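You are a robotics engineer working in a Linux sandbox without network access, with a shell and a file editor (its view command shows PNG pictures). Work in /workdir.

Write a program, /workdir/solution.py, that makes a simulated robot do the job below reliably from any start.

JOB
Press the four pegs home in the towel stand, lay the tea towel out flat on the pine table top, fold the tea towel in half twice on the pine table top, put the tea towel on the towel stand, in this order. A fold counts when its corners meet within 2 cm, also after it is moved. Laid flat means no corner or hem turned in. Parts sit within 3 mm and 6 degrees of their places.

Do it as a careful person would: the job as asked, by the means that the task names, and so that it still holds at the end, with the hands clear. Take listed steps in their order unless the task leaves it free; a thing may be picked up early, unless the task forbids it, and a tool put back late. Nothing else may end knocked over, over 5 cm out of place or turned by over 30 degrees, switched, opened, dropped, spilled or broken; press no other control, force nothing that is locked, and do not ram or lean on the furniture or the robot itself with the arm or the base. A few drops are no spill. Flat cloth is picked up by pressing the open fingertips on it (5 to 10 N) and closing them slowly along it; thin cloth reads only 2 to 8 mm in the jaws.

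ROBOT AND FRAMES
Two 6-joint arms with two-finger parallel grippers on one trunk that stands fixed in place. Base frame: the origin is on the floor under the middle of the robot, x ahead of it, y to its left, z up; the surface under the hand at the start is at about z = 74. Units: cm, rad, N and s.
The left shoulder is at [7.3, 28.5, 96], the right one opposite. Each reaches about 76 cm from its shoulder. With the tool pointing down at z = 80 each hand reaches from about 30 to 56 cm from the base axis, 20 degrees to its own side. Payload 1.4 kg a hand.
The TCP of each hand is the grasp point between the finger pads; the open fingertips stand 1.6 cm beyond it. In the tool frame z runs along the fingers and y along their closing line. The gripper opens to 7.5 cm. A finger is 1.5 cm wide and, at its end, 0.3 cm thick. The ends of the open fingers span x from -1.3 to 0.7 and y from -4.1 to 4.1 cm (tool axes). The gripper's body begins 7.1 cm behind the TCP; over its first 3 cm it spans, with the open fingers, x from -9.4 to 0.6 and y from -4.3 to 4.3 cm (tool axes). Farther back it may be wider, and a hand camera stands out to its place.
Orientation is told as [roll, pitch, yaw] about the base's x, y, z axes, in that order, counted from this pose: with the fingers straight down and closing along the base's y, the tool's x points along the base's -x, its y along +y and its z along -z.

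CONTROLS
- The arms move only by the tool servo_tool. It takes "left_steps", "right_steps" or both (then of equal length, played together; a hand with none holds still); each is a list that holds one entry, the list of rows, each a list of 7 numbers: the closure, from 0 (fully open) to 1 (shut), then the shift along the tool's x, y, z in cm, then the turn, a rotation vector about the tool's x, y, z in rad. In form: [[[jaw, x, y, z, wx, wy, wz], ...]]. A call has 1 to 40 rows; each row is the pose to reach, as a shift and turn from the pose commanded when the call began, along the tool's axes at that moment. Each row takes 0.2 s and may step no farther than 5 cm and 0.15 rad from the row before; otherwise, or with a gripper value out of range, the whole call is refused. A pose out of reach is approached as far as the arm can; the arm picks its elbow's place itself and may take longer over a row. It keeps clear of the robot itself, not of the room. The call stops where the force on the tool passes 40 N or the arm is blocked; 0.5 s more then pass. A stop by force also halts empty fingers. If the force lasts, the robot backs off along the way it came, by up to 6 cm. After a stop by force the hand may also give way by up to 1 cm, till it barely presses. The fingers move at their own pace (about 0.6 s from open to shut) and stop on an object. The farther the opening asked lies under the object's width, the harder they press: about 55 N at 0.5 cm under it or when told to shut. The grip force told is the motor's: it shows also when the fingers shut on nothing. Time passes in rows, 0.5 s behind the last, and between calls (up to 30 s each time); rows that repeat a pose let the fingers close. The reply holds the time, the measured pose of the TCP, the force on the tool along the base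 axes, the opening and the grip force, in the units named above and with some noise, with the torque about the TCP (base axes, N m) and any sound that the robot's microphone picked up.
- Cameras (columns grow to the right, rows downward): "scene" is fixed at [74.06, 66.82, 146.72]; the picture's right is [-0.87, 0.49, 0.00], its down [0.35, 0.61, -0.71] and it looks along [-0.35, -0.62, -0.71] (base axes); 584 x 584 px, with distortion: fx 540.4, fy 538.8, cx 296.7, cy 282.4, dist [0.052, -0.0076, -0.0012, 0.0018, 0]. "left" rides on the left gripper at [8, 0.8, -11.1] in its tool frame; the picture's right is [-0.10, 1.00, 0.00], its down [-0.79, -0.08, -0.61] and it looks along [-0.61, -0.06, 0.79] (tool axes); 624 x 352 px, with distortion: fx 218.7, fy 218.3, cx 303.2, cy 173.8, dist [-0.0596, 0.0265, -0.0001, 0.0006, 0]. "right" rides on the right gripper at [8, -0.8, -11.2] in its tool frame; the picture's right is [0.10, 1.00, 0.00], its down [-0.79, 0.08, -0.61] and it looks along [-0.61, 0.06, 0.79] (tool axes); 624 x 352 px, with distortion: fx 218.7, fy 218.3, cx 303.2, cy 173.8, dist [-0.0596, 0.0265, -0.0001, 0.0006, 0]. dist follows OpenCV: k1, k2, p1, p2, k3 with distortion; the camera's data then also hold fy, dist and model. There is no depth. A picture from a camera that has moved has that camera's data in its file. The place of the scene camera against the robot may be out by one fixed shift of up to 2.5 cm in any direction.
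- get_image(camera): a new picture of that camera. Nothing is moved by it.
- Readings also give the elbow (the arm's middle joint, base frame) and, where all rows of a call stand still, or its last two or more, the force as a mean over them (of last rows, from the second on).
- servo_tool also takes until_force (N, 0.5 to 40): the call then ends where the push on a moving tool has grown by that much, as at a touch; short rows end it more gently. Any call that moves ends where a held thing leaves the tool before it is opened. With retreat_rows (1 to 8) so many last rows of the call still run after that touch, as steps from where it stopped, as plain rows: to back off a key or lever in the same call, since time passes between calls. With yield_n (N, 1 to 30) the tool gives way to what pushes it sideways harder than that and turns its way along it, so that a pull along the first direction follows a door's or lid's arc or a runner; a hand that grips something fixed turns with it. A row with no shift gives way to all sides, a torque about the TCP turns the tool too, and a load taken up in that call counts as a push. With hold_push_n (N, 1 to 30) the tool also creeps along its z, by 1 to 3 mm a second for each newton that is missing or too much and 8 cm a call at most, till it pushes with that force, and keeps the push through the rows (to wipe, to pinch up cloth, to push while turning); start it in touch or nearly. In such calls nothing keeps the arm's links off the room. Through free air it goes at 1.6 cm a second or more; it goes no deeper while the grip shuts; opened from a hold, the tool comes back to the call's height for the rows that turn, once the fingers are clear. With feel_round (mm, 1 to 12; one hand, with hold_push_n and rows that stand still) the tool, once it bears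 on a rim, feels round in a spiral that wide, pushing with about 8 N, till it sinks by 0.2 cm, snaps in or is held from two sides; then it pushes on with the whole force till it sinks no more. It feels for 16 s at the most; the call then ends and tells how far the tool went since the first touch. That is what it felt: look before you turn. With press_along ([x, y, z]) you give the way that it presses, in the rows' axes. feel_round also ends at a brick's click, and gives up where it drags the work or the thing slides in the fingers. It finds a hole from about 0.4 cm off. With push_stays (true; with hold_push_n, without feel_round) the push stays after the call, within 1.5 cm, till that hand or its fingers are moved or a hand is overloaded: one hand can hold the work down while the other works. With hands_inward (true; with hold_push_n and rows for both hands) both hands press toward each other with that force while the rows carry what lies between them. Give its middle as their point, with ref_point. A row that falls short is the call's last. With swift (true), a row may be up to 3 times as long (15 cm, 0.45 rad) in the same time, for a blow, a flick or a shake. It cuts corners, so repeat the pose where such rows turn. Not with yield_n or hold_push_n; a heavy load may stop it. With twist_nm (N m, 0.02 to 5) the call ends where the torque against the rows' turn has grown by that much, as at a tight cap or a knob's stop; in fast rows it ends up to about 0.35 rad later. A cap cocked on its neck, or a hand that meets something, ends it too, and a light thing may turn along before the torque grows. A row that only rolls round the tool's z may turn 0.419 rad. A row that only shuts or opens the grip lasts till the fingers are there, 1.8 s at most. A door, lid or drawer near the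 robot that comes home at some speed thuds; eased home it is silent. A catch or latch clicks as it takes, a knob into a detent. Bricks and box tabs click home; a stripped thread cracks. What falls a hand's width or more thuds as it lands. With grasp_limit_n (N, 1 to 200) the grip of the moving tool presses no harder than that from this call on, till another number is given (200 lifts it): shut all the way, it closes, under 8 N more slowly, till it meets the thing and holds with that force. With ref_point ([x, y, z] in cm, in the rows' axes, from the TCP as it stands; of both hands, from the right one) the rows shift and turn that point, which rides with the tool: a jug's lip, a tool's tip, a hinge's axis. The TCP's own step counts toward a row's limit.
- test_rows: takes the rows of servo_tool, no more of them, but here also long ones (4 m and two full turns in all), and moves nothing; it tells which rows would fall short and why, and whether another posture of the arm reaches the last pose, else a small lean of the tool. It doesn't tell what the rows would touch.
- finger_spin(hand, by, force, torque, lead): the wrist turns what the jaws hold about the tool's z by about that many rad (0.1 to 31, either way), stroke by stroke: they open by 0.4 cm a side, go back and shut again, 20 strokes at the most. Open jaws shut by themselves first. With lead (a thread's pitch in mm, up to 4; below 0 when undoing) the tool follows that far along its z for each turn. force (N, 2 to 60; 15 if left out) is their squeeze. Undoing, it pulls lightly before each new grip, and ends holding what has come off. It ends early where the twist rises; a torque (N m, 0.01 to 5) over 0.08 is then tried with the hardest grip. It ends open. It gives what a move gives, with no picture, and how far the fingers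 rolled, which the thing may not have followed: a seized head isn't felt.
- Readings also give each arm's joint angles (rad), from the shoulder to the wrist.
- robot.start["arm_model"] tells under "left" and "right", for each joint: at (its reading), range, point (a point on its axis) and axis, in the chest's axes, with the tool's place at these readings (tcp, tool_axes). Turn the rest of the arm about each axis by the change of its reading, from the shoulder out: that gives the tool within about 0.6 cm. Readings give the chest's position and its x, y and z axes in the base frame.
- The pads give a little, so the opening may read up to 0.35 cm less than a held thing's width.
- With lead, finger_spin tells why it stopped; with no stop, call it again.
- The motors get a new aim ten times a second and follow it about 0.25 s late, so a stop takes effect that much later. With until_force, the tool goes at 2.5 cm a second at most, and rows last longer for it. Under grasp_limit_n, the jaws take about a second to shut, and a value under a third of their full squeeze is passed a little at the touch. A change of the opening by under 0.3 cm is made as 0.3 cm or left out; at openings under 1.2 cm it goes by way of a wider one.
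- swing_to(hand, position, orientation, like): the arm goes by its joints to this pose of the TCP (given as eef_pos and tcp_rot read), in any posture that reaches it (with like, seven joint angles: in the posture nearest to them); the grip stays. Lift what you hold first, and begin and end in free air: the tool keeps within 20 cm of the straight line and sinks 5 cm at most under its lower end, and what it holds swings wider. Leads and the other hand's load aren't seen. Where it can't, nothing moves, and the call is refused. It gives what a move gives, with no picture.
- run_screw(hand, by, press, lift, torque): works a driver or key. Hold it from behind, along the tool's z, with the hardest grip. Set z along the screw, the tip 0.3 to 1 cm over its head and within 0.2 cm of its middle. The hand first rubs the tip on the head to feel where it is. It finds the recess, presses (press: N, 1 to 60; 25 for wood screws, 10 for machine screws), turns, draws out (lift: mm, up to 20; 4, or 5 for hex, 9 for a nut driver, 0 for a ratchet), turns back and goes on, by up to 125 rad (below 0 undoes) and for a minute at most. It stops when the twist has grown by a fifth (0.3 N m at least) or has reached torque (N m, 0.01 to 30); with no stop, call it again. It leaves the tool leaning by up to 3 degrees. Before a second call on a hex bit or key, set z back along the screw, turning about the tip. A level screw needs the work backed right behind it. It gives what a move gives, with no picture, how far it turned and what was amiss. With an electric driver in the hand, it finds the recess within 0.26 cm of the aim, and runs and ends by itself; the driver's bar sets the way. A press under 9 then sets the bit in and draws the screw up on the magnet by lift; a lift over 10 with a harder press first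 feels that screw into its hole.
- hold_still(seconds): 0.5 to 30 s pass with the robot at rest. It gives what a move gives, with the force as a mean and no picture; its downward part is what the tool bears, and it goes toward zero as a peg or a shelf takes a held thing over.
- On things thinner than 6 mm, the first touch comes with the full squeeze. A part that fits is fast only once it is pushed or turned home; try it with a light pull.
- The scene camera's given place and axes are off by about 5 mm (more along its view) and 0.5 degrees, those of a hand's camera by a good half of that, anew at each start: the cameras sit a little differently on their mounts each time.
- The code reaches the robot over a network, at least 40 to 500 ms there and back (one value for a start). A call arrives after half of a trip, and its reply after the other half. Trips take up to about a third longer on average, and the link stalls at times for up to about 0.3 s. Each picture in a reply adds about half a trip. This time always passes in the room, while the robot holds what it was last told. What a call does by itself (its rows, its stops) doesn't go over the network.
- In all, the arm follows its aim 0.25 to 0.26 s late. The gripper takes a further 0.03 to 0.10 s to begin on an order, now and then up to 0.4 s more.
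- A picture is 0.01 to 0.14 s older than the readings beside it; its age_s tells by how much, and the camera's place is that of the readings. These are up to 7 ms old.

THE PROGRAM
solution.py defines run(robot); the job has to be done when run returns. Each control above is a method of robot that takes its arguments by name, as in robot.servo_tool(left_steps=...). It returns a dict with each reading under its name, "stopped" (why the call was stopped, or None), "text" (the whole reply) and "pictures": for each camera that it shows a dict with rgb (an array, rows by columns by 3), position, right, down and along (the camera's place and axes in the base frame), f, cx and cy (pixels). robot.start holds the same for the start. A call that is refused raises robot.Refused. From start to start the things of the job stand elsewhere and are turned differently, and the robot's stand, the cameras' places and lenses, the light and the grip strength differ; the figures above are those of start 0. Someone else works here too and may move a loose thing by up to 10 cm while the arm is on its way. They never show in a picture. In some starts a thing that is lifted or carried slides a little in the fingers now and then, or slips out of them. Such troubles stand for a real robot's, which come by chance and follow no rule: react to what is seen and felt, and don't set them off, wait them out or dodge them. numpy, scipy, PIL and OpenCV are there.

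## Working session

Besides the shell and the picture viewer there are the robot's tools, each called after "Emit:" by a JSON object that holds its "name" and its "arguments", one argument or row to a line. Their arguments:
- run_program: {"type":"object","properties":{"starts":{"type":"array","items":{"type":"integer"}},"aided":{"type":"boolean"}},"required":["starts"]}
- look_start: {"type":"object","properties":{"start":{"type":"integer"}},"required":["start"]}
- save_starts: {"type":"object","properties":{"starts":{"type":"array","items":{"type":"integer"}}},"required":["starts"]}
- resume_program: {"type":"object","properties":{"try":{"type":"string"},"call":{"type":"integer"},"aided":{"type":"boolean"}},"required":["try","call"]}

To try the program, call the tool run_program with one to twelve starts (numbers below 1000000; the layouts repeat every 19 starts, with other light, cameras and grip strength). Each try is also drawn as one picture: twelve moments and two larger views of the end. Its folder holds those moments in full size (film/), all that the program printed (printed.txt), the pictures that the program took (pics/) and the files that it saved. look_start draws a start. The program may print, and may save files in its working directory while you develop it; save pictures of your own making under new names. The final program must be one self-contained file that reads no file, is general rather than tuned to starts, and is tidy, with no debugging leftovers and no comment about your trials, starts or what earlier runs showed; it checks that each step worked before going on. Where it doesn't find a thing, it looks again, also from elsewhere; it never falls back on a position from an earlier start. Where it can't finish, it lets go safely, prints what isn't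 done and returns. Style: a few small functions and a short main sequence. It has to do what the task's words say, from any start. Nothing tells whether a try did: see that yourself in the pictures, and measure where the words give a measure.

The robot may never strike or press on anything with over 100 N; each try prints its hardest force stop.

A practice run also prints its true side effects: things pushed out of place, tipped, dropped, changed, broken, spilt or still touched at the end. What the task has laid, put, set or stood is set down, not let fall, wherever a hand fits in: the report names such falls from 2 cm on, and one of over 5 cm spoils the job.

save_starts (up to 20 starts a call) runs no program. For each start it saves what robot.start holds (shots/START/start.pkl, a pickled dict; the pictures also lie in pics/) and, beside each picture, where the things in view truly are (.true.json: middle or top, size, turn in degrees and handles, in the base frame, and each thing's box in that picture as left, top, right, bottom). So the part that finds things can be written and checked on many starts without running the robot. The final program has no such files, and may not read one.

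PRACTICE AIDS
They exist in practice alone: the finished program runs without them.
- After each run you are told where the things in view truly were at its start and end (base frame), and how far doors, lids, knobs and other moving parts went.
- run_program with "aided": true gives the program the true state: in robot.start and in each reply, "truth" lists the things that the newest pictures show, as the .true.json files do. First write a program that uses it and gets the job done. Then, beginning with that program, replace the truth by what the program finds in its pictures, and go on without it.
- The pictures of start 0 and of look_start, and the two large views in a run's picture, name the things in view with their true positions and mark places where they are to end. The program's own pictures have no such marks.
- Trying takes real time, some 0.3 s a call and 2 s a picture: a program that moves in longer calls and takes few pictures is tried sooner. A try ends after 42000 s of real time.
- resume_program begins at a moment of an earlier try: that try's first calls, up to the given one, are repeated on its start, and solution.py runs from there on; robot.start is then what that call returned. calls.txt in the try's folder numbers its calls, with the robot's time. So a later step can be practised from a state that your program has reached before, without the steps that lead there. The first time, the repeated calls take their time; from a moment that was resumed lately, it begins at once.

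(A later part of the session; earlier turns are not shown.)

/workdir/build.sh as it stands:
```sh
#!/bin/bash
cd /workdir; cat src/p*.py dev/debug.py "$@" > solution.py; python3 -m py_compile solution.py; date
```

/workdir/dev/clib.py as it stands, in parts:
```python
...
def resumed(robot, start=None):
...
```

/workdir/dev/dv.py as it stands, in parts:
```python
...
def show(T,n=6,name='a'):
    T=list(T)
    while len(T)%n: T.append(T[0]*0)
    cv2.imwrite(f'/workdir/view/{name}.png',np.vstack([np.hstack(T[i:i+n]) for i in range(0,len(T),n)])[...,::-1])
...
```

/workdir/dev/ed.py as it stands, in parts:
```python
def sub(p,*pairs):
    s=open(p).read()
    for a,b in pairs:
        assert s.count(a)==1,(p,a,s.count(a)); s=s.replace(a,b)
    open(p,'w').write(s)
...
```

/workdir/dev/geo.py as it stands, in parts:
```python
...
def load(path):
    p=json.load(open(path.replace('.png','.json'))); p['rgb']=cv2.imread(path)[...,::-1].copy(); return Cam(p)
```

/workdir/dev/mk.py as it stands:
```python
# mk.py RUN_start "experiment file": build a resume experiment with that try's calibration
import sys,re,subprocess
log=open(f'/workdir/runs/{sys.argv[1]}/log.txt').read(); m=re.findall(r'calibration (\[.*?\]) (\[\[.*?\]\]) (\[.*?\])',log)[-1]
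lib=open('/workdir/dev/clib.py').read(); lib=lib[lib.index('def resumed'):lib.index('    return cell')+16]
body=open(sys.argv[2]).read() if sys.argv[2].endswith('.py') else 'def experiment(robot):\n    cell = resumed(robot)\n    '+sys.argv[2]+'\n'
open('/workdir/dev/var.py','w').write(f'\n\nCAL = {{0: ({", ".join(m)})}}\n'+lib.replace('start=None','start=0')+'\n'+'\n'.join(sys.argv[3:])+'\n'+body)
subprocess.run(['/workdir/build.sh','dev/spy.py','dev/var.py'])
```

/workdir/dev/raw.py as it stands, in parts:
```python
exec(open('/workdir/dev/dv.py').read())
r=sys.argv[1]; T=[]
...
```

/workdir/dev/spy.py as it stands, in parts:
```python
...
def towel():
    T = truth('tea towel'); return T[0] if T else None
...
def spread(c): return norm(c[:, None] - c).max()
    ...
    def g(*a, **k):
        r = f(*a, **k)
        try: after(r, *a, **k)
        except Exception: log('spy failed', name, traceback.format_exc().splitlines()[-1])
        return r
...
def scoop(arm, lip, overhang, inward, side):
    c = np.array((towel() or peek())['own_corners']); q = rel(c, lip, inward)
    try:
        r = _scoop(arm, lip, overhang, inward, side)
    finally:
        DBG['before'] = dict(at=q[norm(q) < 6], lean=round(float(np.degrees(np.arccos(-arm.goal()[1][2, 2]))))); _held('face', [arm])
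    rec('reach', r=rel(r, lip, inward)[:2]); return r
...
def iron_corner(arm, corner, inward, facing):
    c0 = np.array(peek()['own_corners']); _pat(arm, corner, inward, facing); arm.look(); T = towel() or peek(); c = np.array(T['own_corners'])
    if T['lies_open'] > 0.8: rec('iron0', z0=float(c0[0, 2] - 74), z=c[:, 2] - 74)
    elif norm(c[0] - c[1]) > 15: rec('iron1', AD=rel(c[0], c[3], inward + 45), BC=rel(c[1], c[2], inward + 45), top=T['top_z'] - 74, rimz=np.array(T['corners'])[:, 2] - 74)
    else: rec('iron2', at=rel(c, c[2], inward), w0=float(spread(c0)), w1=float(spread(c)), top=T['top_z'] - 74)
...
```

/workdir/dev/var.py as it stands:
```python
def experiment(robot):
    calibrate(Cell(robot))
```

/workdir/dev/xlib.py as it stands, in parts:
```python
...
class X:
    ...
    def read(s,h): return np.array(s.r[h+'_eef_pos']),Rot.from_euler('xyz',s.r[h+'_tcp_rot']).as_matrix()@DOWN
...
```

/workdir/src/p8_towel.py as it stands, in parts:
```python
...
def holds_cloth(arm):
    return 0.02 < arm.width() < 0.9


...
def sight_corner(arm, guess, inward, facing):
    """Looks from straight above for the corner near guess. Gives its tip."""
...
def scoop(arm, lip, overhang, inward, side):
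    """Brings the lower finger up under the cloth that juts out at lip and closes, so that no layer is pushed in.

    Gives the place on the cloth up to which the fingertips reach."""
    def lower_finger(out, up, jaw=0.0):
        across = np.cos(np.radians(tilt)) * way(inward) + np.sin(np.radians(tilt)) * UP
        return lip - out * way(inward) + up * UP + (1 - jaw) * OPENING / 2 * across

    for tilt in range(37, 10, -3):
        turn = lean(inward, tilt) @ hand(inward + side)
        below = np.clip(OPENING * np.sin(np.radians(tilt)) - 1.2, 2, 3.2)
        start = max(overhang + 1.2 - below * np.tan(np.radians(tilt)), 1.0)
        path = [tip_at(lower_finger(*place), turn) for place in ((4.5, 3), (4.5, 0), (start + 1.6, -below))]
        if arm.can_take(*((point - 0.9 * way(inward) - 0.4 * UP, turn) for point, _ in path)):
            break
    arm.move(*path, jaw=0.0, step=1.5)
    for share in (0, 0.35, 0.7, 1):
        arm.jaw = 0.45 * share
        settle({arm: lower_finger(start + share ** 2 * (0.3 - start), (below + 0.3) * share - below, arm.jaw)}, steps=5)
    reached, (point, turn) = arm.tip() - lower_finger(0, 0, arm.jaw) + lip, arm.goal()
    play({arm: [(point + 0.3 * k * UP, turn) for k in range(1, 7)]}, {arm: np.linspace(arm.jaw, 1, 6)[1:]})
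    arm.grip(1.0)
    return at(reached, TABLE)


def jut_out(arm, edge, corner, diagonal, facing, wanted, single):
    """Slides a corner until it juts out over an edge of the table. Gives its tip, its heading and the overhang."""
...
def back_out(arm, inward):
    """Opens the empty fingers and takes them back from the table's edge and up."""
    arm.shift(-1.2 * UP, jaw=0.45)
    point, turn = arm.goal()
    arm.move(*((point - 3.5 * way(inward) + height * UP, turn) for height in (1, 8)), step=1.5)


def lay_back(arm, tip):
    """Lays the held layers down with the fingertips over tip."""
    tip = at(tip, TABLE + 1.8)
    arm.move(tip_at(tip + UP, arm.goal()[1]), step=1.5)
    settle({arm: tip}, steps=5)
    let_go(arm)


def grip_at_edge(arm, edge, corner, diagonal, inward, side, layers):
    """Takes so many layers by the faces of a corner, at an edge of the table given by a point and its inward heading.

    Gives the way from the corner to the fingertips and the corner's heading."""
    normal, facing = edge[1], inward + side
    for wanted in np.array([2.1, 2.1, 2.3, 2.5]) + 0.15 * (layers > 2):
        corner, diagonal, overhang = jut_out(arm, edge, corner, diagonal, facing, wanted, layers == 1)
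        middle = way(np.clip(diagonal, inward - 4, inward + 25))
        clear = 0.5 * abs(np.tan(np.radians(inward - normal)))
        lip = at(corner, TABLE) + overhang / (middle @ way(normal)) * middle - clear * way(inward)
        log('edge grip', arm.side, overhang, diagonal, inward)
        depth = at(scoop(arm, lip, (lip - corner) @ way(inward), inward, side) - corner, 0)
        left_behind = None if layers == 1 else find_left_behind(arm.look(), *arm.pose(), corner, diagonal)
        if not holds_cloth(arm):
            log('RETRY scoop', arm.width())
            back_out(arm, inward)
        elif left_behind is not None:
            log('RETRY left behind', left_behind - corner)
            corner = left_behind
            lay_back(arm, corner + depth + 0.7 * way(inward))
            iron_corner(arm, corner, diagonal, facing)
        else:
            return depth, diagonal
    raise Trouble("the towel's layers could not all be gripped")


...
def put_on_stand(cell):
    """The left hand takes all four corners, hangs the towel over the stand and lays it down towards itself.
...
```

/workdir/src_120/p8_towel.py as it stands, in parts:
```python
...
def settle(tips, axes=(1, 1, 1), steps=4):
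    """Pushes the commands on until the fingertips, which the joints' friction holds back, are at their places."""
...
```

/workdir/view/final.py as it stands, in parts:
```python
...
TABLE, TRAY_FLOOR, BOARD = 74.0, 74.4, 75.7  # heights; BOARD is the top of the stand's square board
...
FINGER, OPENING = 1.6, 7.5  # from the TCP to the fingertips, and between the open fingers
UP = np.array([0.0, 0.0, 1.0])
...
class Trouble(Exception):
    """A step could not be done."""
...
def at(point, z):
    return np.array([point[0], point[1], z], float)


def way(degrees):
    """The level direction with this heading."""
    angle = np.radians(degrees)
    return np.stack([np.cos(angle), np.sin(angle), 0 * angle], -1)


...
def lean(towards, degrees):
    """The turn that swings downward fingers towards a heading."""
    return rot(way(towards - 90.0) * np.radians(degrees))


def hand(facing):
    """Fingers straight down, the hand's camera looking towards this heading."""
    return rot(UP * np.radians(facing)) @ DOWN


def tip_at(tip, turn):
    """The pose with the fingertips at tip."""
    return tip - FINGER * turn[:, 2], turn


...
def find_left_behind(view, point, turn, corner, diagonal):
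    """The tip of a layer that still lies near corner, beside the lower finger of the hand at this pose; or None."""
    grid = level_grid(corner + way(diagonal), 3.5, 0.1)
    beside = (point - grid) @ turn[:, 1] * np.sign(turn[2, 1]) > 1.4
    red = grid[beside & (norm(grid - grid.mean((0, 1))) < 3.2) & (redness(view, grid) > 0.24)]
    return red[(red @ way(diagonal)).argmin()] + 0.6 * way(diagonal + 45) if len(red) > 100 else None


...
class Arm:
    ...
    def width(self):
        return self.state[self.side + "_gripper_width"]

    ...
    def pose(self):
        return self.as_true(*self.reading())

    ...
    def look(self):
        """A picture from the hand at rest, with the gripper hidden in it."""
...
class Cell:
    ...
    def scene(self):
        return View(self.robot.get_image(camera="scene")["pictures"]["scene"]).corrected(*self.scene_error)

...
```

```bash
cd /workdir; cp runs/139_start305/log.txt runs/138_start305/log.txt; cat > dev/x_g.py <<'E'
def grip_at_edge(arm, edge, corner, diagonal, inward, side, layers):
    normal, facing = edge[1], inward + side
    for wanted in WANT:
        corner, diagonal, overhang = jut_out(arm, edge, corner, diagonal, facing, wanted, layers == 1)
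        middle = way(np.clip(diagonal, inward - 4, inward + 25))
        clear = 0.5 * abs(np.tan(np.radians(inward - normal)))
        lip = at(corner, TABLE) + overhang / (middle @ way(normal)) * middle - clear * way(inward)
        log('X edge grip', overhang, corner, lip, towel())
        depth = at(scoop(arm, lip, (lip - corner) @ way(inward), inward, side) - corner, 0)
        left_behind = None if layers == 1 else find_left_behind(arm.look(), *arm.pose(), corner, diagonal)
        log('X scooped', arm.width(), left_behind, towel())
        if not holds_cloth(arm):
            back_out(arm, inward)
        elif left_behind is not None:
            corner = left_behind
            lay_back(arm, corner + depth + 0.7 * way(inward))
            iron_corner(arm, corner, diagonal, facing)
        else:
            return depth, diagonal
    raise Trouble("the towel's layers could not all be gripped")


def experiment(robot):
    cell = resumed(robot)
    cell.spot = np.array([29.5, -6, TABLE]); cell.scene()
    c = towel(); log('X begin', c)
    cell.open_corner = at(np.mean(c, 0), TABLE), 33
    put_on_stand(cell)
    cell.scene(); log('X end', towel(), spread(np.array(towel())))
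E
sed -n 6,16p dev/spy.py; python3 dev/mk.py 138_start305 dev/x_g.py 'WANT=[3.0,3.4]'
```

```text
def rec(kind, **k):
    print(json.dumps(dict(kind=kind, n=DBG['n'], c=DBG['calls']) | {a: (np.round(b, 2).tolist() if isinstance(b, (np.ndarray, float, list)) else b) for a, b in k.items()}), file=OUT, flush=True)
def towel():
    T = truth('tea towel'); return T[0] if T else None
def rel(c, o, t): return (np.array(c) - o) @ np.array([way(t), way(t + 90), UP]).T
def spread(c): return norm(c[:, None] - c).max()
def peek():
    DBG['cell'].scene(); T = towel()
    if T is None: DBG['cell'].left.look(); T = towel()
    return T
def wrap(name, after):
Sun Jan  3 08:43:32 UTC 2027
```

Emit:
{"name": "resume_program", "arguments": {
  "try": "138_start305",
  "call": 493,
  "aided": true
}}

```text
start 305: the program ran to its end; ended at 777 s after 2 calls; force stops 0; side effects: none; picture: runs/140_start305/film.png
truly, at the start (base frame, cm): towel stand middle [51.6, 34.0, 74.8], turned -111.0 degrees; pine peg middle [37.6, -23.8, 77.4], turned -94.0 degrees; pine peg middle [37.2, -29.0, 77.4], turned -94.0 degrees; pine peg middle [36.9, -34.2, 77.4], turned -94.0 degrees; pine peg middle [36.5, -39.4, 77.4], turned -94.0 degrees; tea towel middle [58.4, -30.1, 75.2], its own corners [[44.1, -16.2, 74.1], [46.0, -40.5, 74.1], [71.2, -42.8, 74.1], [70.9, -19.5, 74.1]], 48% lying open; pine table top top [69.5, 40.0, 74.0], turned -90.0 degrees; towel stand top [51.6, 34.0, 75.7], turned -111.0 degrees; peg tray middle [37.1, -31.6, 74.6], turned -94.0 degrees
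truly, at the end (base frame, cm): towel stand middle [51.5, 34.0, 74.8], turned -111.0 degrees; pine peg middle [67.3, 41.0, 77.5], turned -10.0 degrees; pine peg middle [44.5, 49.8, 77.5], turned 13.0 degrees; pine peg middle [35.7, 27.0, 77.5], turned -13.0 degrees; pine peg middle [58.5, 18.2, 77.5], turned -2.0 degrees; tea towel middle [39.9, 0.1, 74.6], its own corners [[29.1, -5.6, 74.6], [30.4, -5.4, 74.1], [29.1, -6.6, 74.1], [29.1, -6.3, 74.3]], 27% lying open; pine table top top [69.5, 40.0, 74.0], turned -90.0 degrees; towel stand top [51.5, 34.0, 75.7], turned -111.0 degrees; peg tray middle [37.1, -31.6, 74.6], turned -94.0 degrees
numpy.exceptions.AxisError: axis 0 is out of bounds for array of dimension 0
real s 1
```

```bash
cd /workdir; sed -i 's/towel())/own())/g; s/c = towel()/c = own()/; s/towel(), spread/own(), spread/' dev/x_g.py; sed -i 's/locate_own/locate_towel/' dev/x_g.py; cat >> dev/x_g.py <<'E'


def own():
    return np.array(towel()['own_corners']) if towel() else None
E
grep -n "own\b\|towel(" dev/x_g.py | cut -c1-120; python3 dev/mk.py 138_start305 dev/x_g.py 'WANT=[3.0,3.4]'
```

```text
8:        log('X edge grip', overhang, corner, lip, own())
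11:        log('X scooped', arm.width(), left_behind, own())
26:    c = own(); log('X begin', c)
29:    cell.scene(); log('X end', own(), spread(np.array(own())))
32:def own():
33:    return np.array(towel()['own_corners']) if towel() else None
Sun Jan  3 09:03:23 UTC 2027
```

Emit:
{"name": "resume_program", "arguments": {
  "try": "138_start305",
  "call": 493,
  "aided": true
}}

```text
start 305: the program ran to its end; ended at 916 s after 118 calls; force stops 0; side effects: tea towel on the floor; picture: runs/141_start305/film.png
truly, at the start (base frame, cm): towel stand middle [51.6, 34.0, 74.8], turned -111.0 degrees; pine peg middle [37.6, -23.8, 77.4], turned -94.0 degrees; pine peg middle [37.2, -29.0, 77.4], turned -94.0 degrees; pine peg middle [36.9, -34.2, 77.4], turned -94.0 degrees; pine peg middle [36.5, -39.4, 77.4], turned -94.0 degrees; tea towel middle [58.4, -30.1, 75.2], its own corners [[44.1, -16.2, 74.1], [46.0, -40.5, 74.1], [71.2, -42.8, 74.1], [70.9, -19.5, 74.1]], 48% lying open; pine table top top [69.5, 40.0, 74.0], turned -90.0 degrees; towel stand top [51.6, 34.0, 75.7], turned -111.0 degrees; peg tray middle [37.1, -31.6, 74.6], turned -94.0 degrees
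truly, at the end (base frame, cm): towel stand middle [51.5, 34.0, 74.8], turned -111.0 degrees; pine peg middle [67.3, 41.0, 77.5], turned -10.0 degrees; pine peg middle [44.5, 49.8, 77.5], turned 13.0 degrees; pine peg middle [35.7, 27.0, 77.5], turned -13.0 degrees; pine peg middle [58.5, 18.2, 77.5], turned -2.0 degrees; tea towel middle [29.5, 1.6, 2.0], its own corners [[29.9, 11.5, 0.3], [41.2, 3.3, 0.1], [33.0, 11.6, 1.8], [33.3, 9.2, 0.1]], 19% lying open; pine table top top [69.5, 40.0, 74.0], turned -90.0 degrees; towel stand top [51.5, 34.0, 75.7], turned -111.0 degrees; peg tray middle [37.1, -31.6, 74.6], turned -94.0 degrees
<run_path>.Trouble: a corner of the towel is not to be seen
real s 261
```

```bash
cd /workdir; grep " X \|!!\|Trouble" runs/141_start305/log.txt | cut -c1-260
```

```text
   0.0 c2 p1 X begin [[29.1, -5.6, 74.6], [30.4, -5.4, 74.1], [29.1, -6.6, 74.1], [29.1, -6.3, 74.3]]
 796.6 c17 p6 X edge grip 3.15 [25.75, -6.92, 74.0] [28.77, -4.91, 74.0] [[26.3, -5.5, 73.9], [27.6, -5.4, 73.6], [26.4, -6.4, 73.2], [26.3, -6.2, 73.7]]
 819.5 c42 p9 X scooped 0.41 [26.61, -5.28, 74.0] [[29.7, -4.0, 79.1], [27.1, -5.6, 73.6], [30.7, -5.3, 77.2], [30.5, -5.3, 77.6]]
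    raise Trouble("a corner of the towel is not to be seen")
<run_path>.Trouble: a corner of the towel is not to be seen
```

```bash
cd /workdir; ls runs/141_start305/pics/*.png | xargs -n1 basename | tr '\n' ' '; ls runs/141_start305/film; cat runs/141_start305/log.txt | cut -c1-200 | head -20; cat > dev/vv.py <<'E'
exec(open('/workdir/dev/dv.py').read())
import pickle
r=sys.argv[1]; T=[]
for n in sys.argv[2].split(','):
    f=glob.glob(f'/workdir/runs/{r}/v{int(n):03d}_*.pkl')[0]; o=pickle.load(open(f,'rb')); im=o['rgb']
    if 'scene' in f: im=cv2.resize(im[110:336,100:500],(400,226))
    else: im=cv2.resize(im[0:226,112:512],(400,226))
    im=np.ascontiguousarray(im); cv2.putText(im,n,(3,13),0,0.45,(0,90,255),1,cv2.LINE_AA); T.append(im)
show(T,3)
E
python3 dev/vv.py 141_start305 6,7,8,9,10,11
```

```text
547_scene.png 548_scene.png 549_scene.png 550_scene.png 553_left.png 557_scene.png 560_scene.png 564_left.png 585_scene.png 587_left.png 589_left.png 594_left.png 599_scene.png 600_scene.png 603_left.png 611_left.png 614_left.png 617_scene.png 620_scene.png 624_left.png 628_scene.png 631_scene.png 635_left.png 639_scene.png 643_scene.png 647_left.png 650_scene.png 652_scene.png 656_left.png 659_left.png 662_left.png 665_left.png 00_776s.png
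01_776s.png
02_777s.png
03_788s.png
04_817s.png
05_834s.png
06_859s.png
07_862s.png
08_876s.png
09_891s.png
10_900s.png
11_916s.png
   0.0 c2 p1 X begin [[29.1, -5.6, 74.6], [30.4, -5.4, 74.1], [29.1, -6.6, 74.1], [29.1, -6.3, 74.3]]
 796.6 c17 p6 X edge grip 3.15 [25.75, -6.92, 74.0] [28.77, -4.91, 74.0] [[26.3, -5.5, 73.9], [27.6, -5.4, 73.6], [26.4, -6.4, 73.2], [26.3, -6.2, 73.7]]
 819.5 c42 p9 X scooped 0.41 [26.61, -5.28, 74.0] [[29.7, -4.0, 79.1], [27.1, -5.6, 73.6], [30.7, -5.3, 77.2], [30.5, -5.3, 77.6]]
 824.8 c47 p10 lag left [0.14, 0.28, 0.0]
 916.0 c118 p30 Traceback (most recent call last):
  File "solution.py", line 1620, in run
    (experiment if 'experiment' in globals() else _run)(Spy(robot))
    ~~~~~~~~~~~~~~~~~~~~~~~~~~~~~~~~~~~~~~~~~~~~~~~~~~~^^^^^^^^^^^^
  File "solution.py", line 1780, in experiment
    put_on_stand(cell)
    ~~~~~~~~~~~~^^^^^^
  File "solution.py", line 1649, in g
    r = f(*a, **k)
  File "solution.py", line 1513, in put_on_stand
    grip_at_edge(arm, (cell.spot, 0), corner, diagonal, inward, -90, 4)
    ~~~~~~~~~~~~^^^^^^^^^^^^^^^^^^^^^^^^^^^^^^^^^^^^^^^^^^^^^^^^^^^^^^^
  File "solution.py", line 1756, in grip_at_edge
    corner, diagonal, overhang = jut_out(arm, edge, corner, diagonal, facing, wanted, layers == 1)
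                                 ~~~~~~~^^^^^^^^^^^^^^^^^^^^^^^^^^^^^^^^^^^^^^^^^^^^^^^^^^^^^^^^^^
  File "solution.py", line 1128, in jut_out
```

View /workdir/view/a.png

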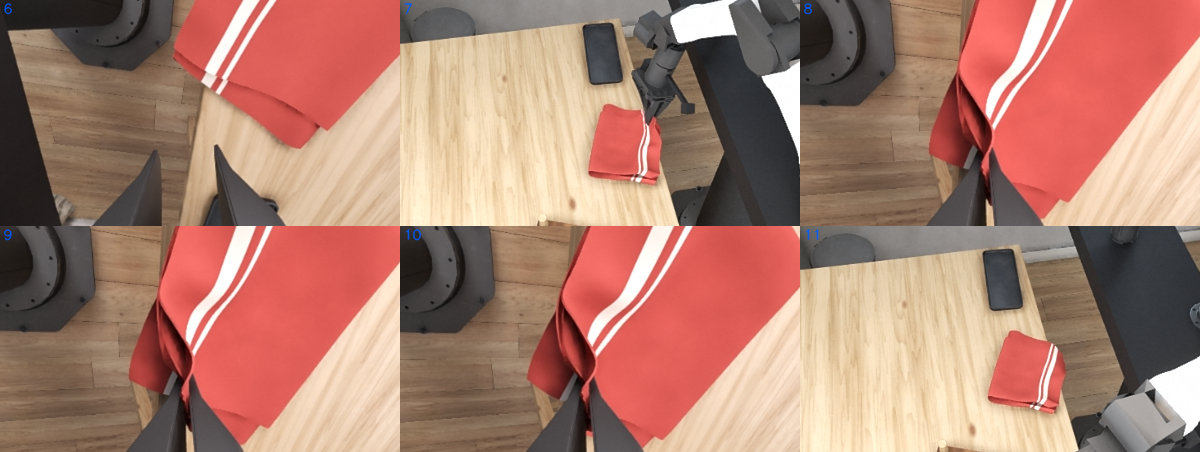

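```bash
cd /workdir; sed -n 26,58p dev/spy.py | cut -c1-260; cat dev/dv.py | cut -c1-200; grep '"face"' runs/141_start305/data.jsonl | cut -c1-600
```

```text
Cell.__init__ = _keep
def _corner(r, view, guess, inward, spread=4):
    T = towel(); c = np.array(T['own_corners']); near = [i for i in range(4) if norm(c[i] - guess) < 8]; P = c[near] if near else np.array(T['corners'])[[norm(np.array(T['corners']) - guess).argmin()]]
    rec('corner', which=''.join('ABCD'[i] for i in near) or 'K', inward=round(float(inward)), found=None if r is None else r[:2], true=rel(P, at(guess if r is None else r, 74), inward))
wrap('find_corner', _corner)
def _held(kind, arms):
    T = peek(); c = np.array(T['own_corners'])
    for a in arms:
        a.look(); q = (c - a.tip()) @ a.pose()[1]; rec(kind, side=a.side, w=a.width(), jaws=q[norm(q) < 7], **DBG['before'])
wrap('pinch', lambda r, arm, *a: _held('pinch', [arm]))
_scoop = scoop
def scoop(arm, lip, overhang, inward, side):
    c = np.array((towel() or peek())['own_corners']); q = rel(c, lip, inward)
    try:
        r = _scoop(arm, lip, overhang, inward, side)
    finally:
        DBG['before'] = dict(at=q[norm(q) < 6], lean=round(float(np.degrees(np.arccos(-arm.goal()[1][2, 2]))))); _held('face', [arm])
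    rec('reach', r=rel(r, lip, inward)[:2]); return r
_pat = iron_corner
def iron_corner(arm, corner, inward, facing):
    c0 = np.array(peek()['own_corners']); _pat(arm, corner, inward, facing); arm.look(); T = towel() or peek(); c = np.array(T['own_corners'])
    if T['lies_open'] > 0.8: rec('iron0', z0=float(c0[0, 2] - 74), z=c[:, 2] - 74)
    elif norm(c[0] - c[1]) > 15: rec('iron1', AD=rel(c[0], c[3], inward + 45), BC=rel(c[1], c[2], inward + 45), top=T['top_z'] - 74, rimz=np.array(T['corners'])[:, 2] - 74)
    else: rec('iron2', at=rel(c, c[2], inward), w0=float(spread(c0)), w1=float(spread(c)), top=T['top_z'] - 74)
def _laid(r, cell, tips, course, *a):
    T = peek(); c = np.array(T['own_corners'])
    if norm(c[0] - c[1]) > 15: rec('fold1', AD=rel(c[0], c[3], course), BC=rel(c[1], c[2], course), D=c[3] - [0, 0, 74], course=float(course))
    else: rec('fold2', miss=rel(c, c[1:3].mean(0), course), worst=float(spread(c)), S=c[1:3].mean(0) - [0, 0, 74], course=float(course), rim=np.array(T['corners'])[:, :2])
wrap('lay_onto', _laid)
def _flat(r, corners, area, slack):
    T = peek(); c = np.array(T['own_corners']); rec('flat', ok=bool(r), seen=norm(corners - np.roll(corners, -1, 0)), area=area / 1360, open=T['lies_open'], top=T['top_z'] - 74, sides=norm(c - np.roll(c, -1, 0)), z=c[:, 2] - 74)
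wrap('lies_flat', _flat)
wrap('find_tray', lambda r, view: rec('tray', off=None if r is None else r.mean(0) - truth('peg tray')[0]['centre']))
import sys,glob,pickle,time
for f in sorted(glob.glob('/workdir/src/p*.py')): exec(compile(open(f).read(),f,'exec'))
np.set_printoptions(precision=2,suppress=True,linewidth=200)
def tile(view,outs,label='',size=200,pad=25):
    uv=np.concatenate([view.project(o) for o in outs]); c=(uv.min(0)+uv.max(0))/2; r=max((uv.max(0)-uv.min(0)).max()/2+pad,20); k=size/(2*r)
    M=np.array([[k,0,size/2-k*c[0]],[0,k,size/2-k*c[1]]]); im=cv2.warpAffine(view.rgb.astype(np.uint8),M,(size,size),flags=cv2.INTER_CUBIC)
    for p in uv: cv2.circle(im,tuple(np.round((M@np.r_[p,1])*16).astype(int).tolist()),12,(0,255,0),-1,cv2.LINE_AA,4)
    cv2.putText(im,label,(3,13),0,0.42,(0,90,255),1,cv2.LINE_AA); return im
def show(T,n=6,name='a'):
    T=list(T)
    while len(T)%n: T.append(T[0]*0)
    cv2.imwrite(f'/workdir/view/{name}.png',np.vstack([np.hstack(T[i:i+n]) for i in range(0,len(T),n)])[...,::-1])
import json
def shot(s):
    d=pickle.load(open(f'/workdir/shots/{s}/start.pkl','rb')); t=json.load(open(f'/workdir/shots/{s}/pics/000_scene.true.json'))['things']; return d,t
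LAST={}
def note(v,o,m,x): LAST.update(v=v,o=o,m=m,x=x)
def rundir(r): return sorted(glob.glob('/workdir/runs/'+r+'*'))[-1] if '_' not in r else '/workdir/runs/'+r
def saved(r,n):
    f=glob.glob(f'{rundir(r)}/v{n:03d}_*.pkl')[0]; v=View.__new__(View); v.__dict__.update(pickle.load(open(f,'rb'))); v.rgb=v.rgb.astype(np.float32); v.name=f.split('/')[-1][1:-4]; return v
def tile2(v,uvs,label,size,box=None,pad=20):
    uv=np.concatenate(uvs) if uvs else np.zeros((0,2))
    if box is None: c=(uv.min(0)+uv.max(0))/2; r=max((uv.max(0)-uv.min(0)).max()/2+pad,20)
    else: c=np.array(box[:2]); r=box[2]
    k=size/(2*r); M=np.array([[k,0,size/2-k*c[0]],[0,k,size/2-k*c[1]]]); im=cv2.warpAffine(v.rgb.astype(np.uint8),M,(size,size),flags=cv2.INTER_CUBIC)
    for p in uv: cv2.circle(im,tuple(np.round((M@np.r_[p,1])*16).astype(int).tolist()),10,(0,255,0),-1,cv2.LINE_AA,4)
    cv2.putText(im,label,(3,13),0,0.42,(0,90,255),1,cv2.LINE_AA); return im
_fit = fit
def fit(view, outline, *a, **k):
    r = _fit(view, outline, *a, **k); note(view, outline(r[0][None])[0], r[1], r[0]); return r
def log(*a): pass
{"kind": "face", "n": 8, "c": 40, "side": "left", "w": 0.41, "jaws": [[0.8, 0.11, -2.46], [-0.11, -4.33, 1.84], [-0.74, 0.16, -0.34], [-0.69, 0.11, -0.78]], "at": [[-2.54, 0.06, -0.1], [-1.26, -0.18, -0.4], [-2.67, -0.83, -0.8], [-2.72, -0.61, -0.3]], "lean": 19}
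```

```bash
cd /workdir; cat > dev/fa.py <<'E'
import sys,glob,json,re,numpy as np
for r in sys.argv[1:]:
  for d in sorted(glob.glob(f'/workdir/runs/{r}_start*')):
    try: D=[json.loads(l) for l in open(d+'/data.jsonl')]
    except: continue
    L=open(d+'/log.txt').read(); room=re.findall(r'room \[(.*?), (.*?),',L); cal=re.findall(r'calibration \[.*?\] \[\[.*?\], (\[.*?\])',L)
    G=re.findall(r'edge grip left (\S+) (\S+) (\S+)',L)
    f2=[x for x in D if x['kind']=='fold2']
    F=[x for x in D if x['kind']=='face' and len(x['at'])==4]
    for k,x in enumerate(F):
        j=np.array(x['jaws']); a=np.array(x['at']); g=G[len(G)-len(F)+k] if len(G)>=len(F) else ''
        print(d[-12:].replace('_start',':'),'y',f2[-1]['S'][1] if f2 else '','inw',g[2] if g else '','lean',x['lean'],'out',(-a[:,0]).round(1),'z',a[1,2],'depth',(-j[:,2]).round(1),cal[-1] if cal else '')
E
python3 dev/fa.py 126 130 133 137 | cut -c1-170
```

```text
126:216 y -6.7 inw 15 lean 37 out [1.7 2.1 2.4 1.8] z -0.2 depth [2.3 1.9 2.4 2.1] [0.18, -1.66, -0.81]
126:217 y -7.35 inw 15 lean 34 out [1.9 2.  2.2 1.4] z -0.3 depth [2.7 1.9 2.4 2.1] [-0.92, 2.55, 1.76]
126:218 y -7.15 inw 15 lean 34 out [1.8 1.7 1.9 1.6] z -0.3 depth [2.3 1.5 1.8 2. ] [0.65, 2.67, -0.99]
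126:219 y -7.9 inw 15 lean 31 out [1.2 1.8 1.9 1.6] z -0.2 depth [2.  1.4 2.2 2.2] [0.22, 3.92, 0.67]
126:221 y -6.0 inw 15 lean 37 out [2.  1.4 1.4 1.1] z -0.4 depth [2.6 1.4 1.6 1.6] [0.47, -3.1, 0.54]
126:222 y -7.35 inw 15 lean 34 out [1.2 0.8 1.9 1. ] z 0.1 depth [1.9 0.7 2.  1.6] [-2.19, 1.19, 3.92]
126:223 y -7.25 inw 15 lean 37 out [2.  2.2 2.2 2. ] z -0.4 depth [2.5 1.9 2.2 2.3] [1.04, 0.46, -0.05]
126:223 y -7.25 inw 15 lean 37 out [2.3 2.4 2.2 2.1] z -0.3 depth [2.8 2.3 2.3 2.4] [1.04, 0.46, -0.05]
126:224 y -3.7 inw 15 lean 37 out [1.6 0.9 2.7 2.1] z 0.0 depth [ 2.2 -1.4  2.5  2.5] [-0.47, -4.21, -0.33]
126:224 y -3.7 inw 15 lean 37 out [1.3 0.5 2.2 1.7] z 0.1 depth [1.8 0.4 2.2 2.2] [-0.47, -4.21, -0.33]
126:226 y -6.35 inw 15 lean 34 out [1.5 1.4 1.4 0.9] z -0.2 depth [2.2 1.3 1.6 1.6] [-1.33, 2.54, -0.29]
126:227 y -7.95 inw 15 lean 34 out [1.2 1.6 1.9 1.1] z -0.4 depth [1.9 1.3 2.1 1.7] [0.7, 0.13, 1.01]
130:247 y -9.05 inw 15 lean 37 out [1.  0.6 1.6 1. ] z 0.1 depth [1.7 0.5 1.7 1.5] [-0.12, -2.46, 3.1]
130:248 y -8.6 inw 15 lean 25 out [1.2 0.4 0.9 1.2] z 0.1 depth [2.6 0.2 0.9 2.2] [-0.88, 4.78, 2.82]
130:250 y -6.65 inw 15 lean 37 out [1.6 0.5 0.8 1.3] z 0.1 depth [2.3 0.5 1.1 1.8] [0.42, -1.36, -4.99]
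130:251 y -9.6 inw 15 lean 37 out [1.2 1.6 1.7 0.8] z -0.5 depth [1.8 1.5 1.8 1.2] [1.58, -1.36, -3.03]
130:253 y -6.2 inw 15 lean 31 out [1.6 1.7 2.1 1.4] z -0.7 depth [2.6 0.4 2.4 2.2] [0.02, 2.42, 0.18]
130:254 y -7.45 inw 15 lean 37 out [2.  1.4 1.5 2.1] z 0.1 depth [2.7 1.2 1.7 2.5] [0.53, -1.47, -0.28]
130:255 y -7.95 inw 15 lean 31 out [2.5 2.8 3.1 2.4] z -0.7 depth [3.1 1.8 3.1 2.9] [-0.59, 2.79, 2.28]
130:256 y -7.35 inw 15 lean 34 out [2.  1.1 1.7 2. ] z 0.1 depth [2.7 0.9 1.9 2.4] [-0.01, 2.32, -1.46]
130:257 y -6.05 inw 15 lean 31 out [1.5 1.6 2.3 1.9] z -0.5 depth [2.  1.1 2.1 2.3] [0.19, 3.89, 0.4]
130:258 y -6.75 inw 15 lean 37 out [1.6 0.9 1.1 1.4] z 0.1 depth [2.3 0.8 1.2 1.9] [-2.21, -2.76, -1.55]
133:234 y -5.55 inw 15 lean 34 out [1.3 0.  0.3 0.8] z 0.1 depth [2.2 0.1 0.6 1.3] [0.42, 2.47, 0.24]
133:257 y -6.55 inw 15 lean 31 out [2.4 2.  2.4 1.8] z -0.6 depth [2.4 1.3 2.2 2. ] [0.19, 3.91, 0.31]
133:259 y -6.15 inw 15 lean 37 out [2.1 1.2 0.9 0.2] z 0.0 depth [2.3 0.8 1.  0.3] [0.45, -3.03, 0.82]
133:262 y -6.7 inw 15 lean 37 out [2.8 1.9 2.6 1.5] z -0.3 depth [3.  1.8 2.8 1.5] [-0.74, -4.2, -0.42]
133:269 y -4.95 inw 15 lean 37 out [ 1.9  1.3  1.3 -0.4] z 0.0 depth [3.1 1.5 1.8 0.4] [0.46, -1.62, -4.98]
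133:273 y -6.65 inw 15 lean 37 out [1.7 0.9 1.9 1.5] z 0.1 depth [2.4 0.6 2.2 2.1] [-0.0, -1.58, -0.59]
133:279 y -5.8 inw 15 lean 34 out [2.1 1.4 2.6 2.4] z 0.0 depth [2.7 0.9 2.5 2.7] [-2.81, 0.89, 3.42]
133:281 y -5.4 inw 15 lean 37 out [1.6 0.2 1.1 1.2] z 0.1 depth [ 2.1 -1.6  1.1  1.6] [-0.59, -4.5, 0.18]
133:281 y -5.4 inw 15 lean 37 out [1.6 0.4 1.  1.5] z 0.1 depth [ 2.2 -1.5  1.1  1.8] [-0.59, -4.5, 0.18]
133:281 y -5.4 inw 15 lean 37 out [1.9 0.6 1.1 1.7] z 0.1 depth [ 2.5 -1.2  1.1  2.1] [-0.59, -4.5, 0.18]
133:281 y -5.4 inw 15 lean 37 out [2.1 0.8 1.2 2. ] z 0.1 depth [2.7 0.6 1.7 2.3] [-0.59, -4.5, 0.18]
133:283 y -6.35 inw 15 lean 34 out [ 1.4 -0.1  1.4  1.5] z 0.1 depth [ 2.  -1.6  1.2  2. ] [-1.01, 2.64, 0.39]
133:283 y -6.35 inw 15 lean 34 out [1.6 0.  0.9 1.5] z 0.1 depth [ 2.  -1.7  1.   2. ] [-1.01, 2.64, 0.39]
133:283 y -6.35 inw 15 lean 34 out [2.1 0.5 1.4 2.1] z 0.1 depth [2.7 0.  1.6 2.6] [-1.01, 2.64, 0.39]
133:284 y -9.85 inw 15 lean 31 out [ 1.5  1.   1.4 -0.4] z -0.6 depth [2.2 0.7 1.5 0. ] [1.02, 0.3, 0.89]
133:285 y -6.3 inw 15 lean 37 out [2.3 1.6 1.5 1.6] z -0.1 depth [2.8 1.5 1.6 1.9] [-0.52, -2.46, 3.29]
133:286 y -7.15 inw 15 lean 25 out [1.9 1.1 1.9 2. ] z -0.3 depth [ 3.3 -0.8  1.8  3. ] [-1.22, 4.65, 2.85]
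133:286 y -7.15 inw 15 lean 25 out [1.9 0.7 1.4 1.9] z -0.1 depth [ 2.8 -1.1  1.3  2.6] [-1.22, 4.65, 2.85]
133:286 y -7.15 inw 15 lean 25 out [1.9 0.7 1.4 1.9] z -0.1 depth [ 2.9 -1.2  1.   2.6] [-1.22, 4.65, 2.85]
133:286 y -7.15 inw 15 lean 25 out [1.9 0.3 1.  1.8] z 0.0 depth [ 2.8 -1.4  0.1  2.1] [-1.22, 4.65, 2.85]
137:287 y -8.2 inw 15 lean 37 out [2.2 1.1 1.8 1.7] z 0.1 depth [2.7 0.9 1.9 2. ] [-1.28, -1.09, 0.48]
137:288 y -6.05 inw 15 lean 37 out [2.4 2.  2.  1.8] z -0.8 depth [3.  2.  2.2 2.4] [0.43, -1.56, -4.56]
137:289 y -7.4 inw 15 lean 37 out [1.6 1.3 1.2 1.3] z -0.1 depth [2.4 1.4 1.5 1.8] [1.92, -0.98, -2.91]
137:290 y -7.6 inw 15 lean 31 out [2.8 2.  2.1 2.2] z -0.1 depth [3.2 1.5 2.2 2.6] [-0.73, 4.65, -2.45]
137:291 y -7.3 inw 15 lean 31 out [2.3 1.8 2.2 2. ] z -0.6 depth [3.1 1.4 2.5 2.7] [0.43, 2.3, 0.08]
137:292 y -6.35 inw 15 lean 37 out [2.  1.7 1.9 1.5] z -0.2 depth [2.6 1.6 2.  1.9] [0.16, -1.65, -0.52]
137:293 y -7.65 inw 15 lean 31 out [2.4 1.4 2.3 2.4] z 0.0 depth [3.  1.  2.2 2.8] [-1.03, 2.67, 1.78]
137:294 y -6.6 inw 15 lean 34 out [1.1 1.  0.9 0.8] z 0.0 depth [2.2 1.  1.5 1.8] [0.46, 2.72, -1.32]
137:295 y -6.95 inw 15 lean 34 out [1.1 0.6 1.7 1.1] z 0.1 depth [1.8 0.5 1.9 1.7] [0.22, 3.58, 0.19]
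137:296 y -7.05 inw 15 lean 37 out [3.  1.8 3.1 2.8] z -0.5 depth [3.2 1.4 2.8 2.8] [-2.6, -3.06, -1.25]
137:297 y -6.65 inw 15 lean 37 out [2.  1.1 1.6 1.8] z 0.0 depth [2.8 1.1 2.  2.4] [0.65, -3.07, 0.12]
137:298 y -6.5 inw 15 lean 34 out [2.6 2.3 2.4 2.2] z -0.3 depth [3.1 1.9 2.4 2.5] [-2.25, 0.99, 3.68]
```

```bash
cd /workdir; cat > dev/x_t.py <<'E'
def experiment(robot):
    cell = resumed(robot); arm = cell.left
    corner = sight_corner(arm, np.array([29.1, -6, TABLE]), 33, -75)
    for y in (-9, -5, -1, 3):
      out = []
      for inward in (0, 8, 15, 23, 30, 38):
        lip = np.array([28.8, y, TABLE]); overhang = 2.3; why = ''
        def lower_finger(out, up, jaw=0.0):
            across = np.cos(np.radians(tilt)) * way(inward) + np.sin(np.radians(tilt)) * UP
            return lip - out * way(inward) + up * UP + (1 - jaw) * OPENING / 2 * across
        for tilt in range(37, 10, -3):
            turn = lean(inward, tilt) @ hand(inward - 90)
            below = np.clip(OPENING * np.sin(np.radians(tilt)) - 1.2, 2, 3.2)
            start = max(overhang + 1.2 - below * np.tan(np.radians(tilt)), 1.0)
            path = [tip_at(lower_finger(*place), turn) for place in ((4.5, 3), (4.5, 0), (start + 1.6, -below))]
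            rows = copy.copy(arm).rows([(point - 0.9 * way(inward) - 0.4 * UP, turn) for point, _ in path], [])
            t = robot.test_rows(left_steps=rows)['text']
            if 'would fall short' not in t: break
            why = t
        out.append(tilt)
        if y == -5: log('X why', inward, tilt, why[:330])
      log('X y', y, out)
E
python3 dev/mk.py 138_start305 dev/x_t.py
```

```text
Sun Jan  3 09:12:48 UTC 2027
```

Emit:
{"name": "resume_program", "arguments": {
  "try": "138_start305",
  "call": 493,
  "aided": true
}}

```text
start 305: the program ran to its end; ended at 820 s after 163 calls; force stops 0; side effects: none; picture: runs/142_start305/film.png
truly, at the start (base frame, cm): towel stand middle [51.6, 34.0, 74.8], turned -111.0 degrees; pine peg middle [37.6, -23.8, 77.4], turned -94.0 degrees; pine peg middle [37.2, -29.0, 77.4], turned -94.0 degrees; pine peg middle [36.9, -34.2, 77.4], turned -94.0 degrees; pine peg middle [36.5, -39.4, 77.4], turned -94.0 degrees; tea towel middle [58.4, -30.1, 75.2], its own corners [[44.1, -16.2, 74.1], [46.0, -40.5, 74.1], [71.2, -42.8, 74.1], [70.9, -19.5, 74.1]], 48% lying open; pine table top top [69.5, 40.0, 74.0], turned -90.0 degrees; towel stand top [51.6, 34.0, 75.7], turned -111.0 degrees; peg tray middle [37.1, -31.6, 74.6], turned -94.0 degrees
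truly, at the end (base frame, cm): towel stand middle [51.5, 34.0, 74.8], turned -111.0 degrees; pine peg middle [67.3, 41.0, 77.5], turned -10.0 degrees; pine peg middle [44.5, 49.8, 77.5], turned 13.0 degrees; pine peg middle [35.7, 27.0, 77.5], turned -13.0 degrees; pine peg middle [58.5, 18.2, 77.5], turned -2.0 degrees; tea towel middle [39.9, 0.1, 74.6], its own corners [[29.1, -5.6, 74.6], [30.4, -5.4, 74.1], [29.1, -6.6, 74.1], [29.1, -6.3, 74.3]], 27% lying open; pine table top top [69.5, 40.0, 74.0], turned -90.0 degrees; towel stand top [51.5, 34.0, 75.7], turned -111.0 degrees; peg tray middle [37.1, -31.6, 74.6], turned -94.0 degrees
real s 26
```

```bash
cd /workdir; grep -A2 " X \|!!\|Trouble" runs/142_start305/log.txt | cut -c1-400
```

```text
 781.2 c45 p1 X y -9 [25, 25, 22, 19, 13, 13]
 781.2 c50 p1 X why 0 25 left hand would fall short: row 2, 3 (row 2: the arm would meet the robot's body; short by 2.4 cm and 0.0 rad; no clear posture reaches the last pose from here; it does with the tool turned by [-0.017, 0.262, -0.035] rad about the base axes)
 781.2 c55 p1 X why 8 25 left hand would fall short: row 3 (row 3: the arm would meet the robot's body; short by 0.4 cm and 0.0 rad; no clear posture reaches the last pose from here; it does with the tool turned by [-0.052, 0.262, -0.035] rad about the base axes)
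 781.2 c61 p1 X why 15 22 left hand would fall short: row 3 (row 3: the arm would meet the robot's body; short by 1.3 cm and 0.0 rad; no clear posture reaches the last pose from here; it does with the tool turned by [-0.087, 0.244, -0.035] rad about the base axes)
 781.2 c68 p1 X why 23 19 left hand would fall short: row 3 (row 3: the arm would meet the robot's body; short by 1.7 cm and 0.0 rad; no clear posture reaches the last pose from here; it does with the tool turned by [-0.122, 0.227, -0.035] rad about the base axes)
 781.2 c76 p1 X why 30 16 left hand would fall short: row 3 (row 3: the arm would meet the robot's body; short by 1.5 cm and 0.0 rad; no clear posture reaches the last pose from here; it does with the tool turned by [-0.14, 0.227, -0.017] rad about the base axes)
 781.2 c85 p1 X why 38 13 left hand would fall short: row 3 (row 3: the arm would meet the robot's body; short by 0.6 cm and 0.0 rad; no clear posture reaches the last pose from here; it does with the tool turned by [-0.175, 0.192, -0.017] rad about the base axes)
 781.2 c85 p1 X y -5 [25, 25, 22, 19, 16, 13]
 781.2 c124 p1 X y -1 [25, 28, 22, 19, 16, 13]
 781.2 c163 p1 X y 3 [25, 28, 22, 19, 16, 13]
```

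```bash
cd /workdir; python3 - <<'E'
import sys,glob,json,re,numpy as np,collections
R=collections.defaultdict(list)
for r in (126,130,133,137):
  for d in sorted(glob.glob(f'/workdir/runs/{r}_start*')):
    try: D=[json.loads(l) for l in open(d+'/data.jsonl')]
    except: continue
    for x in D:
        if x['kind']=='face' and len(x['at'])==len(x['jaws']) and 0<len(x['at'])<4:
            j=np.array(x['jaws']); a=np.array(x['at']); k=0 if len(a)==1 else 1
            R[x['side'],len(a),x['lean']].append((-a[k,0],-j[k,2],-j[k,2]+a[k,0]))
for k in sorted(R): print(k,len(R[k]),np.mean(R[k],0).round(2),np.std(R[k],0).round(2),'min depth',np.min(R[k],0)[1])
E
```

```text
('left', 1, 25) 2 [ 1.18  0.93 -0.25] [0.1  0.07 0.17] min depth 0.86
('left', 1, 28) 5 [ 1.68  1.2  -0.47] [0.17 0.2  0.17] min depth 0.92
('left', 1, 31) 36 [ 1.77  1.32 -0.45] [0.64 0.56 0.76] min depth -0.5
('left', 1, 34) 35 [ 1.93  1.47 -0.46] [0.45 0.79 0.72] min depth -2.74
('left', 1, 37) 18 [ 2.13  1.67 -0.46] [0.33 0.35 0.39] min depth 0.95
('right', 1, 37) 96 [ 1.99  1.76 -0.22] [0.34 0.35 0.19] min depth 1.01
('right', 2, 28) 1 [ 1.97  1.62 -0.35] [0. 0. 0.] min depth 1.62
('right', 2, 31) 10 [ 2.37  1.88 -0.49] [0.19 0.22 0.12] min depth 1.58
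('right', 2, 34) 25 [ 2.5   2.13 -0.37] [0.28 0.33 0.27] min depth 1.27
('right', 2, 37) 9 [ 2.36  2.05 -0.31] [0.17 0.2  0.07] min depth 1.6
```

```bash
cd /workdir; cat > /tmp/e.py <<'E'
exec(open('dev/ed.py').read())
sub('src/p8_towel.py',('''    for share in (0, 0.35, 0.7, 1):
        arm.jaw = 0.45 * share
        settle({arm: lower_finger(start + share ** 2 * (0.3 - start), (below + 0.3) * share - below, arm.jaw)}, steps=5)
''','''    for out, up, arm.jaw in ((start, -below, 0), (0.6 * start + 0.3, -0.4 - below / 2, 0.16), (0.7, -0.75, 0.32),
                             (0.3, 0.3, 0.45)):
        settle({arm: lower_finger(out, up, arm.jaw)}, steps=5)
'''))
E
python3 /tmp/e.py; python3 dev/mk.py 138_start305 dev/x_g.py 'WANT=[2.25,2.6]'
```

```text
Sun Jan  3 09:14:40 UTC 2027
```

Emit:
{"name": "resume_program", "arguments": {
  "try": "138_start305",
  "call": 493,
  "aided": true
}}

```text
start 305: the program ran to its end; ended at 865 s after 64 calls; force stops 0; side effects: none; picture: runs/143_start305/film.png
truly, at the start (base frame, cm): towel stand middle [51.6, 34.0, 74.8], turned -111.0 degrees; pine peg middle [37.6, -23.8, 77.4], turned -94.0 degrees; pine peg middle [37.2, -29.0, 77.4], turned -94.0 degrees; pine peg middle [36.9, -34.2, 77.4], turned -94.0 degrees; pine peg middle [36.5, -39.4, 77.4], turned -94.0 degrees; tea towel middle [58.4, -30.1, 75.2], its own corners [[44.1, -16.2, 74.1], [46.0, -40.5, 74.1], [71.2, -42.8, 74.1], [70.9, -19.5, 74.1]], 48% lying open; pine table top top [69.5, 40.0, 74.0], turned -90.0 degrees; towel stand top [51.6, 34.0, 75.7], turned -111.0 degrees; peg tray middle [37.1, -31.6, 74.6], turned -94.0 degrees
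truly, at the end (base frame, cm): towel stand middle [51.5, 34.0, 74.8], turned -111.0 degrees; pine peg middle [67.3, 41.0, 77.5], turned -10.0 degrees; pine peg middle [44.5, 49.8, 77.5], turned 13.0 degrees; pine peg middle [35.7, 27.0, 77.5], turned -13.0 degrees; pine peg middle [58.5, 18.2, 77.5], turned -2.0 degrees; tea towel middle [52.4, 34.0, 76.6], its own corners [[40.4, 31.6, 76.2], [41.9, 31.5, 75.8], [40.4, 30.9, 75.8], [39.9, 31.1, 75.9]], 27% lying open; pine table top top [69.5, 40.0, 74.0], turned -90.0 degrees; towel stand top [51.5, 34.0, 75.7], turned -111.0 degrees; peg tray middle [37.1, -31.6, 74.6], turned -94.0 degrees
real s 144
```

```bash
cd /workdir; grep " X \|!!\|Trouble" runs/143_start305/log.txt | cut -c1-260; grep '"face"' runs/143_start305/data.jsonl | cut -c50-400
```

```text
   0.0 c2 p1 X begin [[29.1, -5.6, 74.6], [30.4, -5.4, 74.1], [29.1, -6.6, 74.1], [29.1, -6.3, 74.3]]
 794.0 c15 p6 X edge grip 2.21 [26.78, -7.18, 74.0] [28.86, -5.78, 74.0] [[27.4, -5.5, 74.6], [28.6, -5.4, 74.1], [27.4, -6.5, 74.0], [27.4, -6.2, 74.3]]
 814.3 c37 p9 X scooped 0.36 None [[29.7, -4.8, 79.7], [30.4, -5.0, 77.3], [30.0, -5.7, 78.8], [29.8, -5.5, 79.6]]
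 863.4 c64 p18 X end [[40.4, 31.6, 76.2], [41.9, 31.5, 75.8], [40.4, 30.9, 75.8], [39.9, 31.1, 75.9]] 2.04
 "w": 0.36, "jaws": [[0.77, 0.47, -2.82], [0.39, 0.17, -0.35], [-0.18, 0.2, -1.96], [0.06, 0.36, -2.75]], "at": [[-1.34, 0.64, 0.6], [-0.15, 0.43, 0.1], [-1.59, -0.32, 0.0], [-1.52, -0.03, 0.3]], "lean": 22}
```

```bash
cd /workdir; diff -r src_138 src; ls runs | tail -3
```

```text
diff -r src_138/p8_towel.py src/p8_towel.py
123,125c123,125
<     for share in (0, 0.35, 0.7, 1):
<         arm.jaw = 0.45 * share
<         settle({arm: lower_finger(start + share ** 2 * (0.3 - start), (below + 0.3) * share - below, arm.jaw)}, steps=5)
---
>     for out, up, arm.jaw in ((start, -below, 0), (0.6 * start + 0.3, -0.4 - below / 2, 0.16), (0.7, -0.75, 0.32),
>                              (0.3, 0.3, 0.45)):
>         settle({arm: lower_finger(out, up, arm.jaw)}, steps=5)
141_start305
142_start305
143_start305
```

```bash
cd /workdir; cat > /tmp/e.py <<'E'
exec(open('dev/ed.py').read())
sub('src/p8_towel.py',('np.array([2.1, 2.1, 2.3, 2.5])','np.array([2.1, 2.3, 2.45, 2.55])'))
E
python3 /tmp/e.py; printf 'def experiment(robot):\n    cell = Cell(robot); calibrate(cell); find_room(cell)\n' > dev/var.py; ./build.sh dev/spy.py dev/var.py; grep get_image runs/138_start310/calls.txt | tail -21 | awk '{printf $1" "}'
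```

```text
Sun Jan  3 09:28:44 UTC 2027
439 442 449 465 469 478 480 483 495 503 504 507 515 523 531 539 553 555 564 572 574 
```

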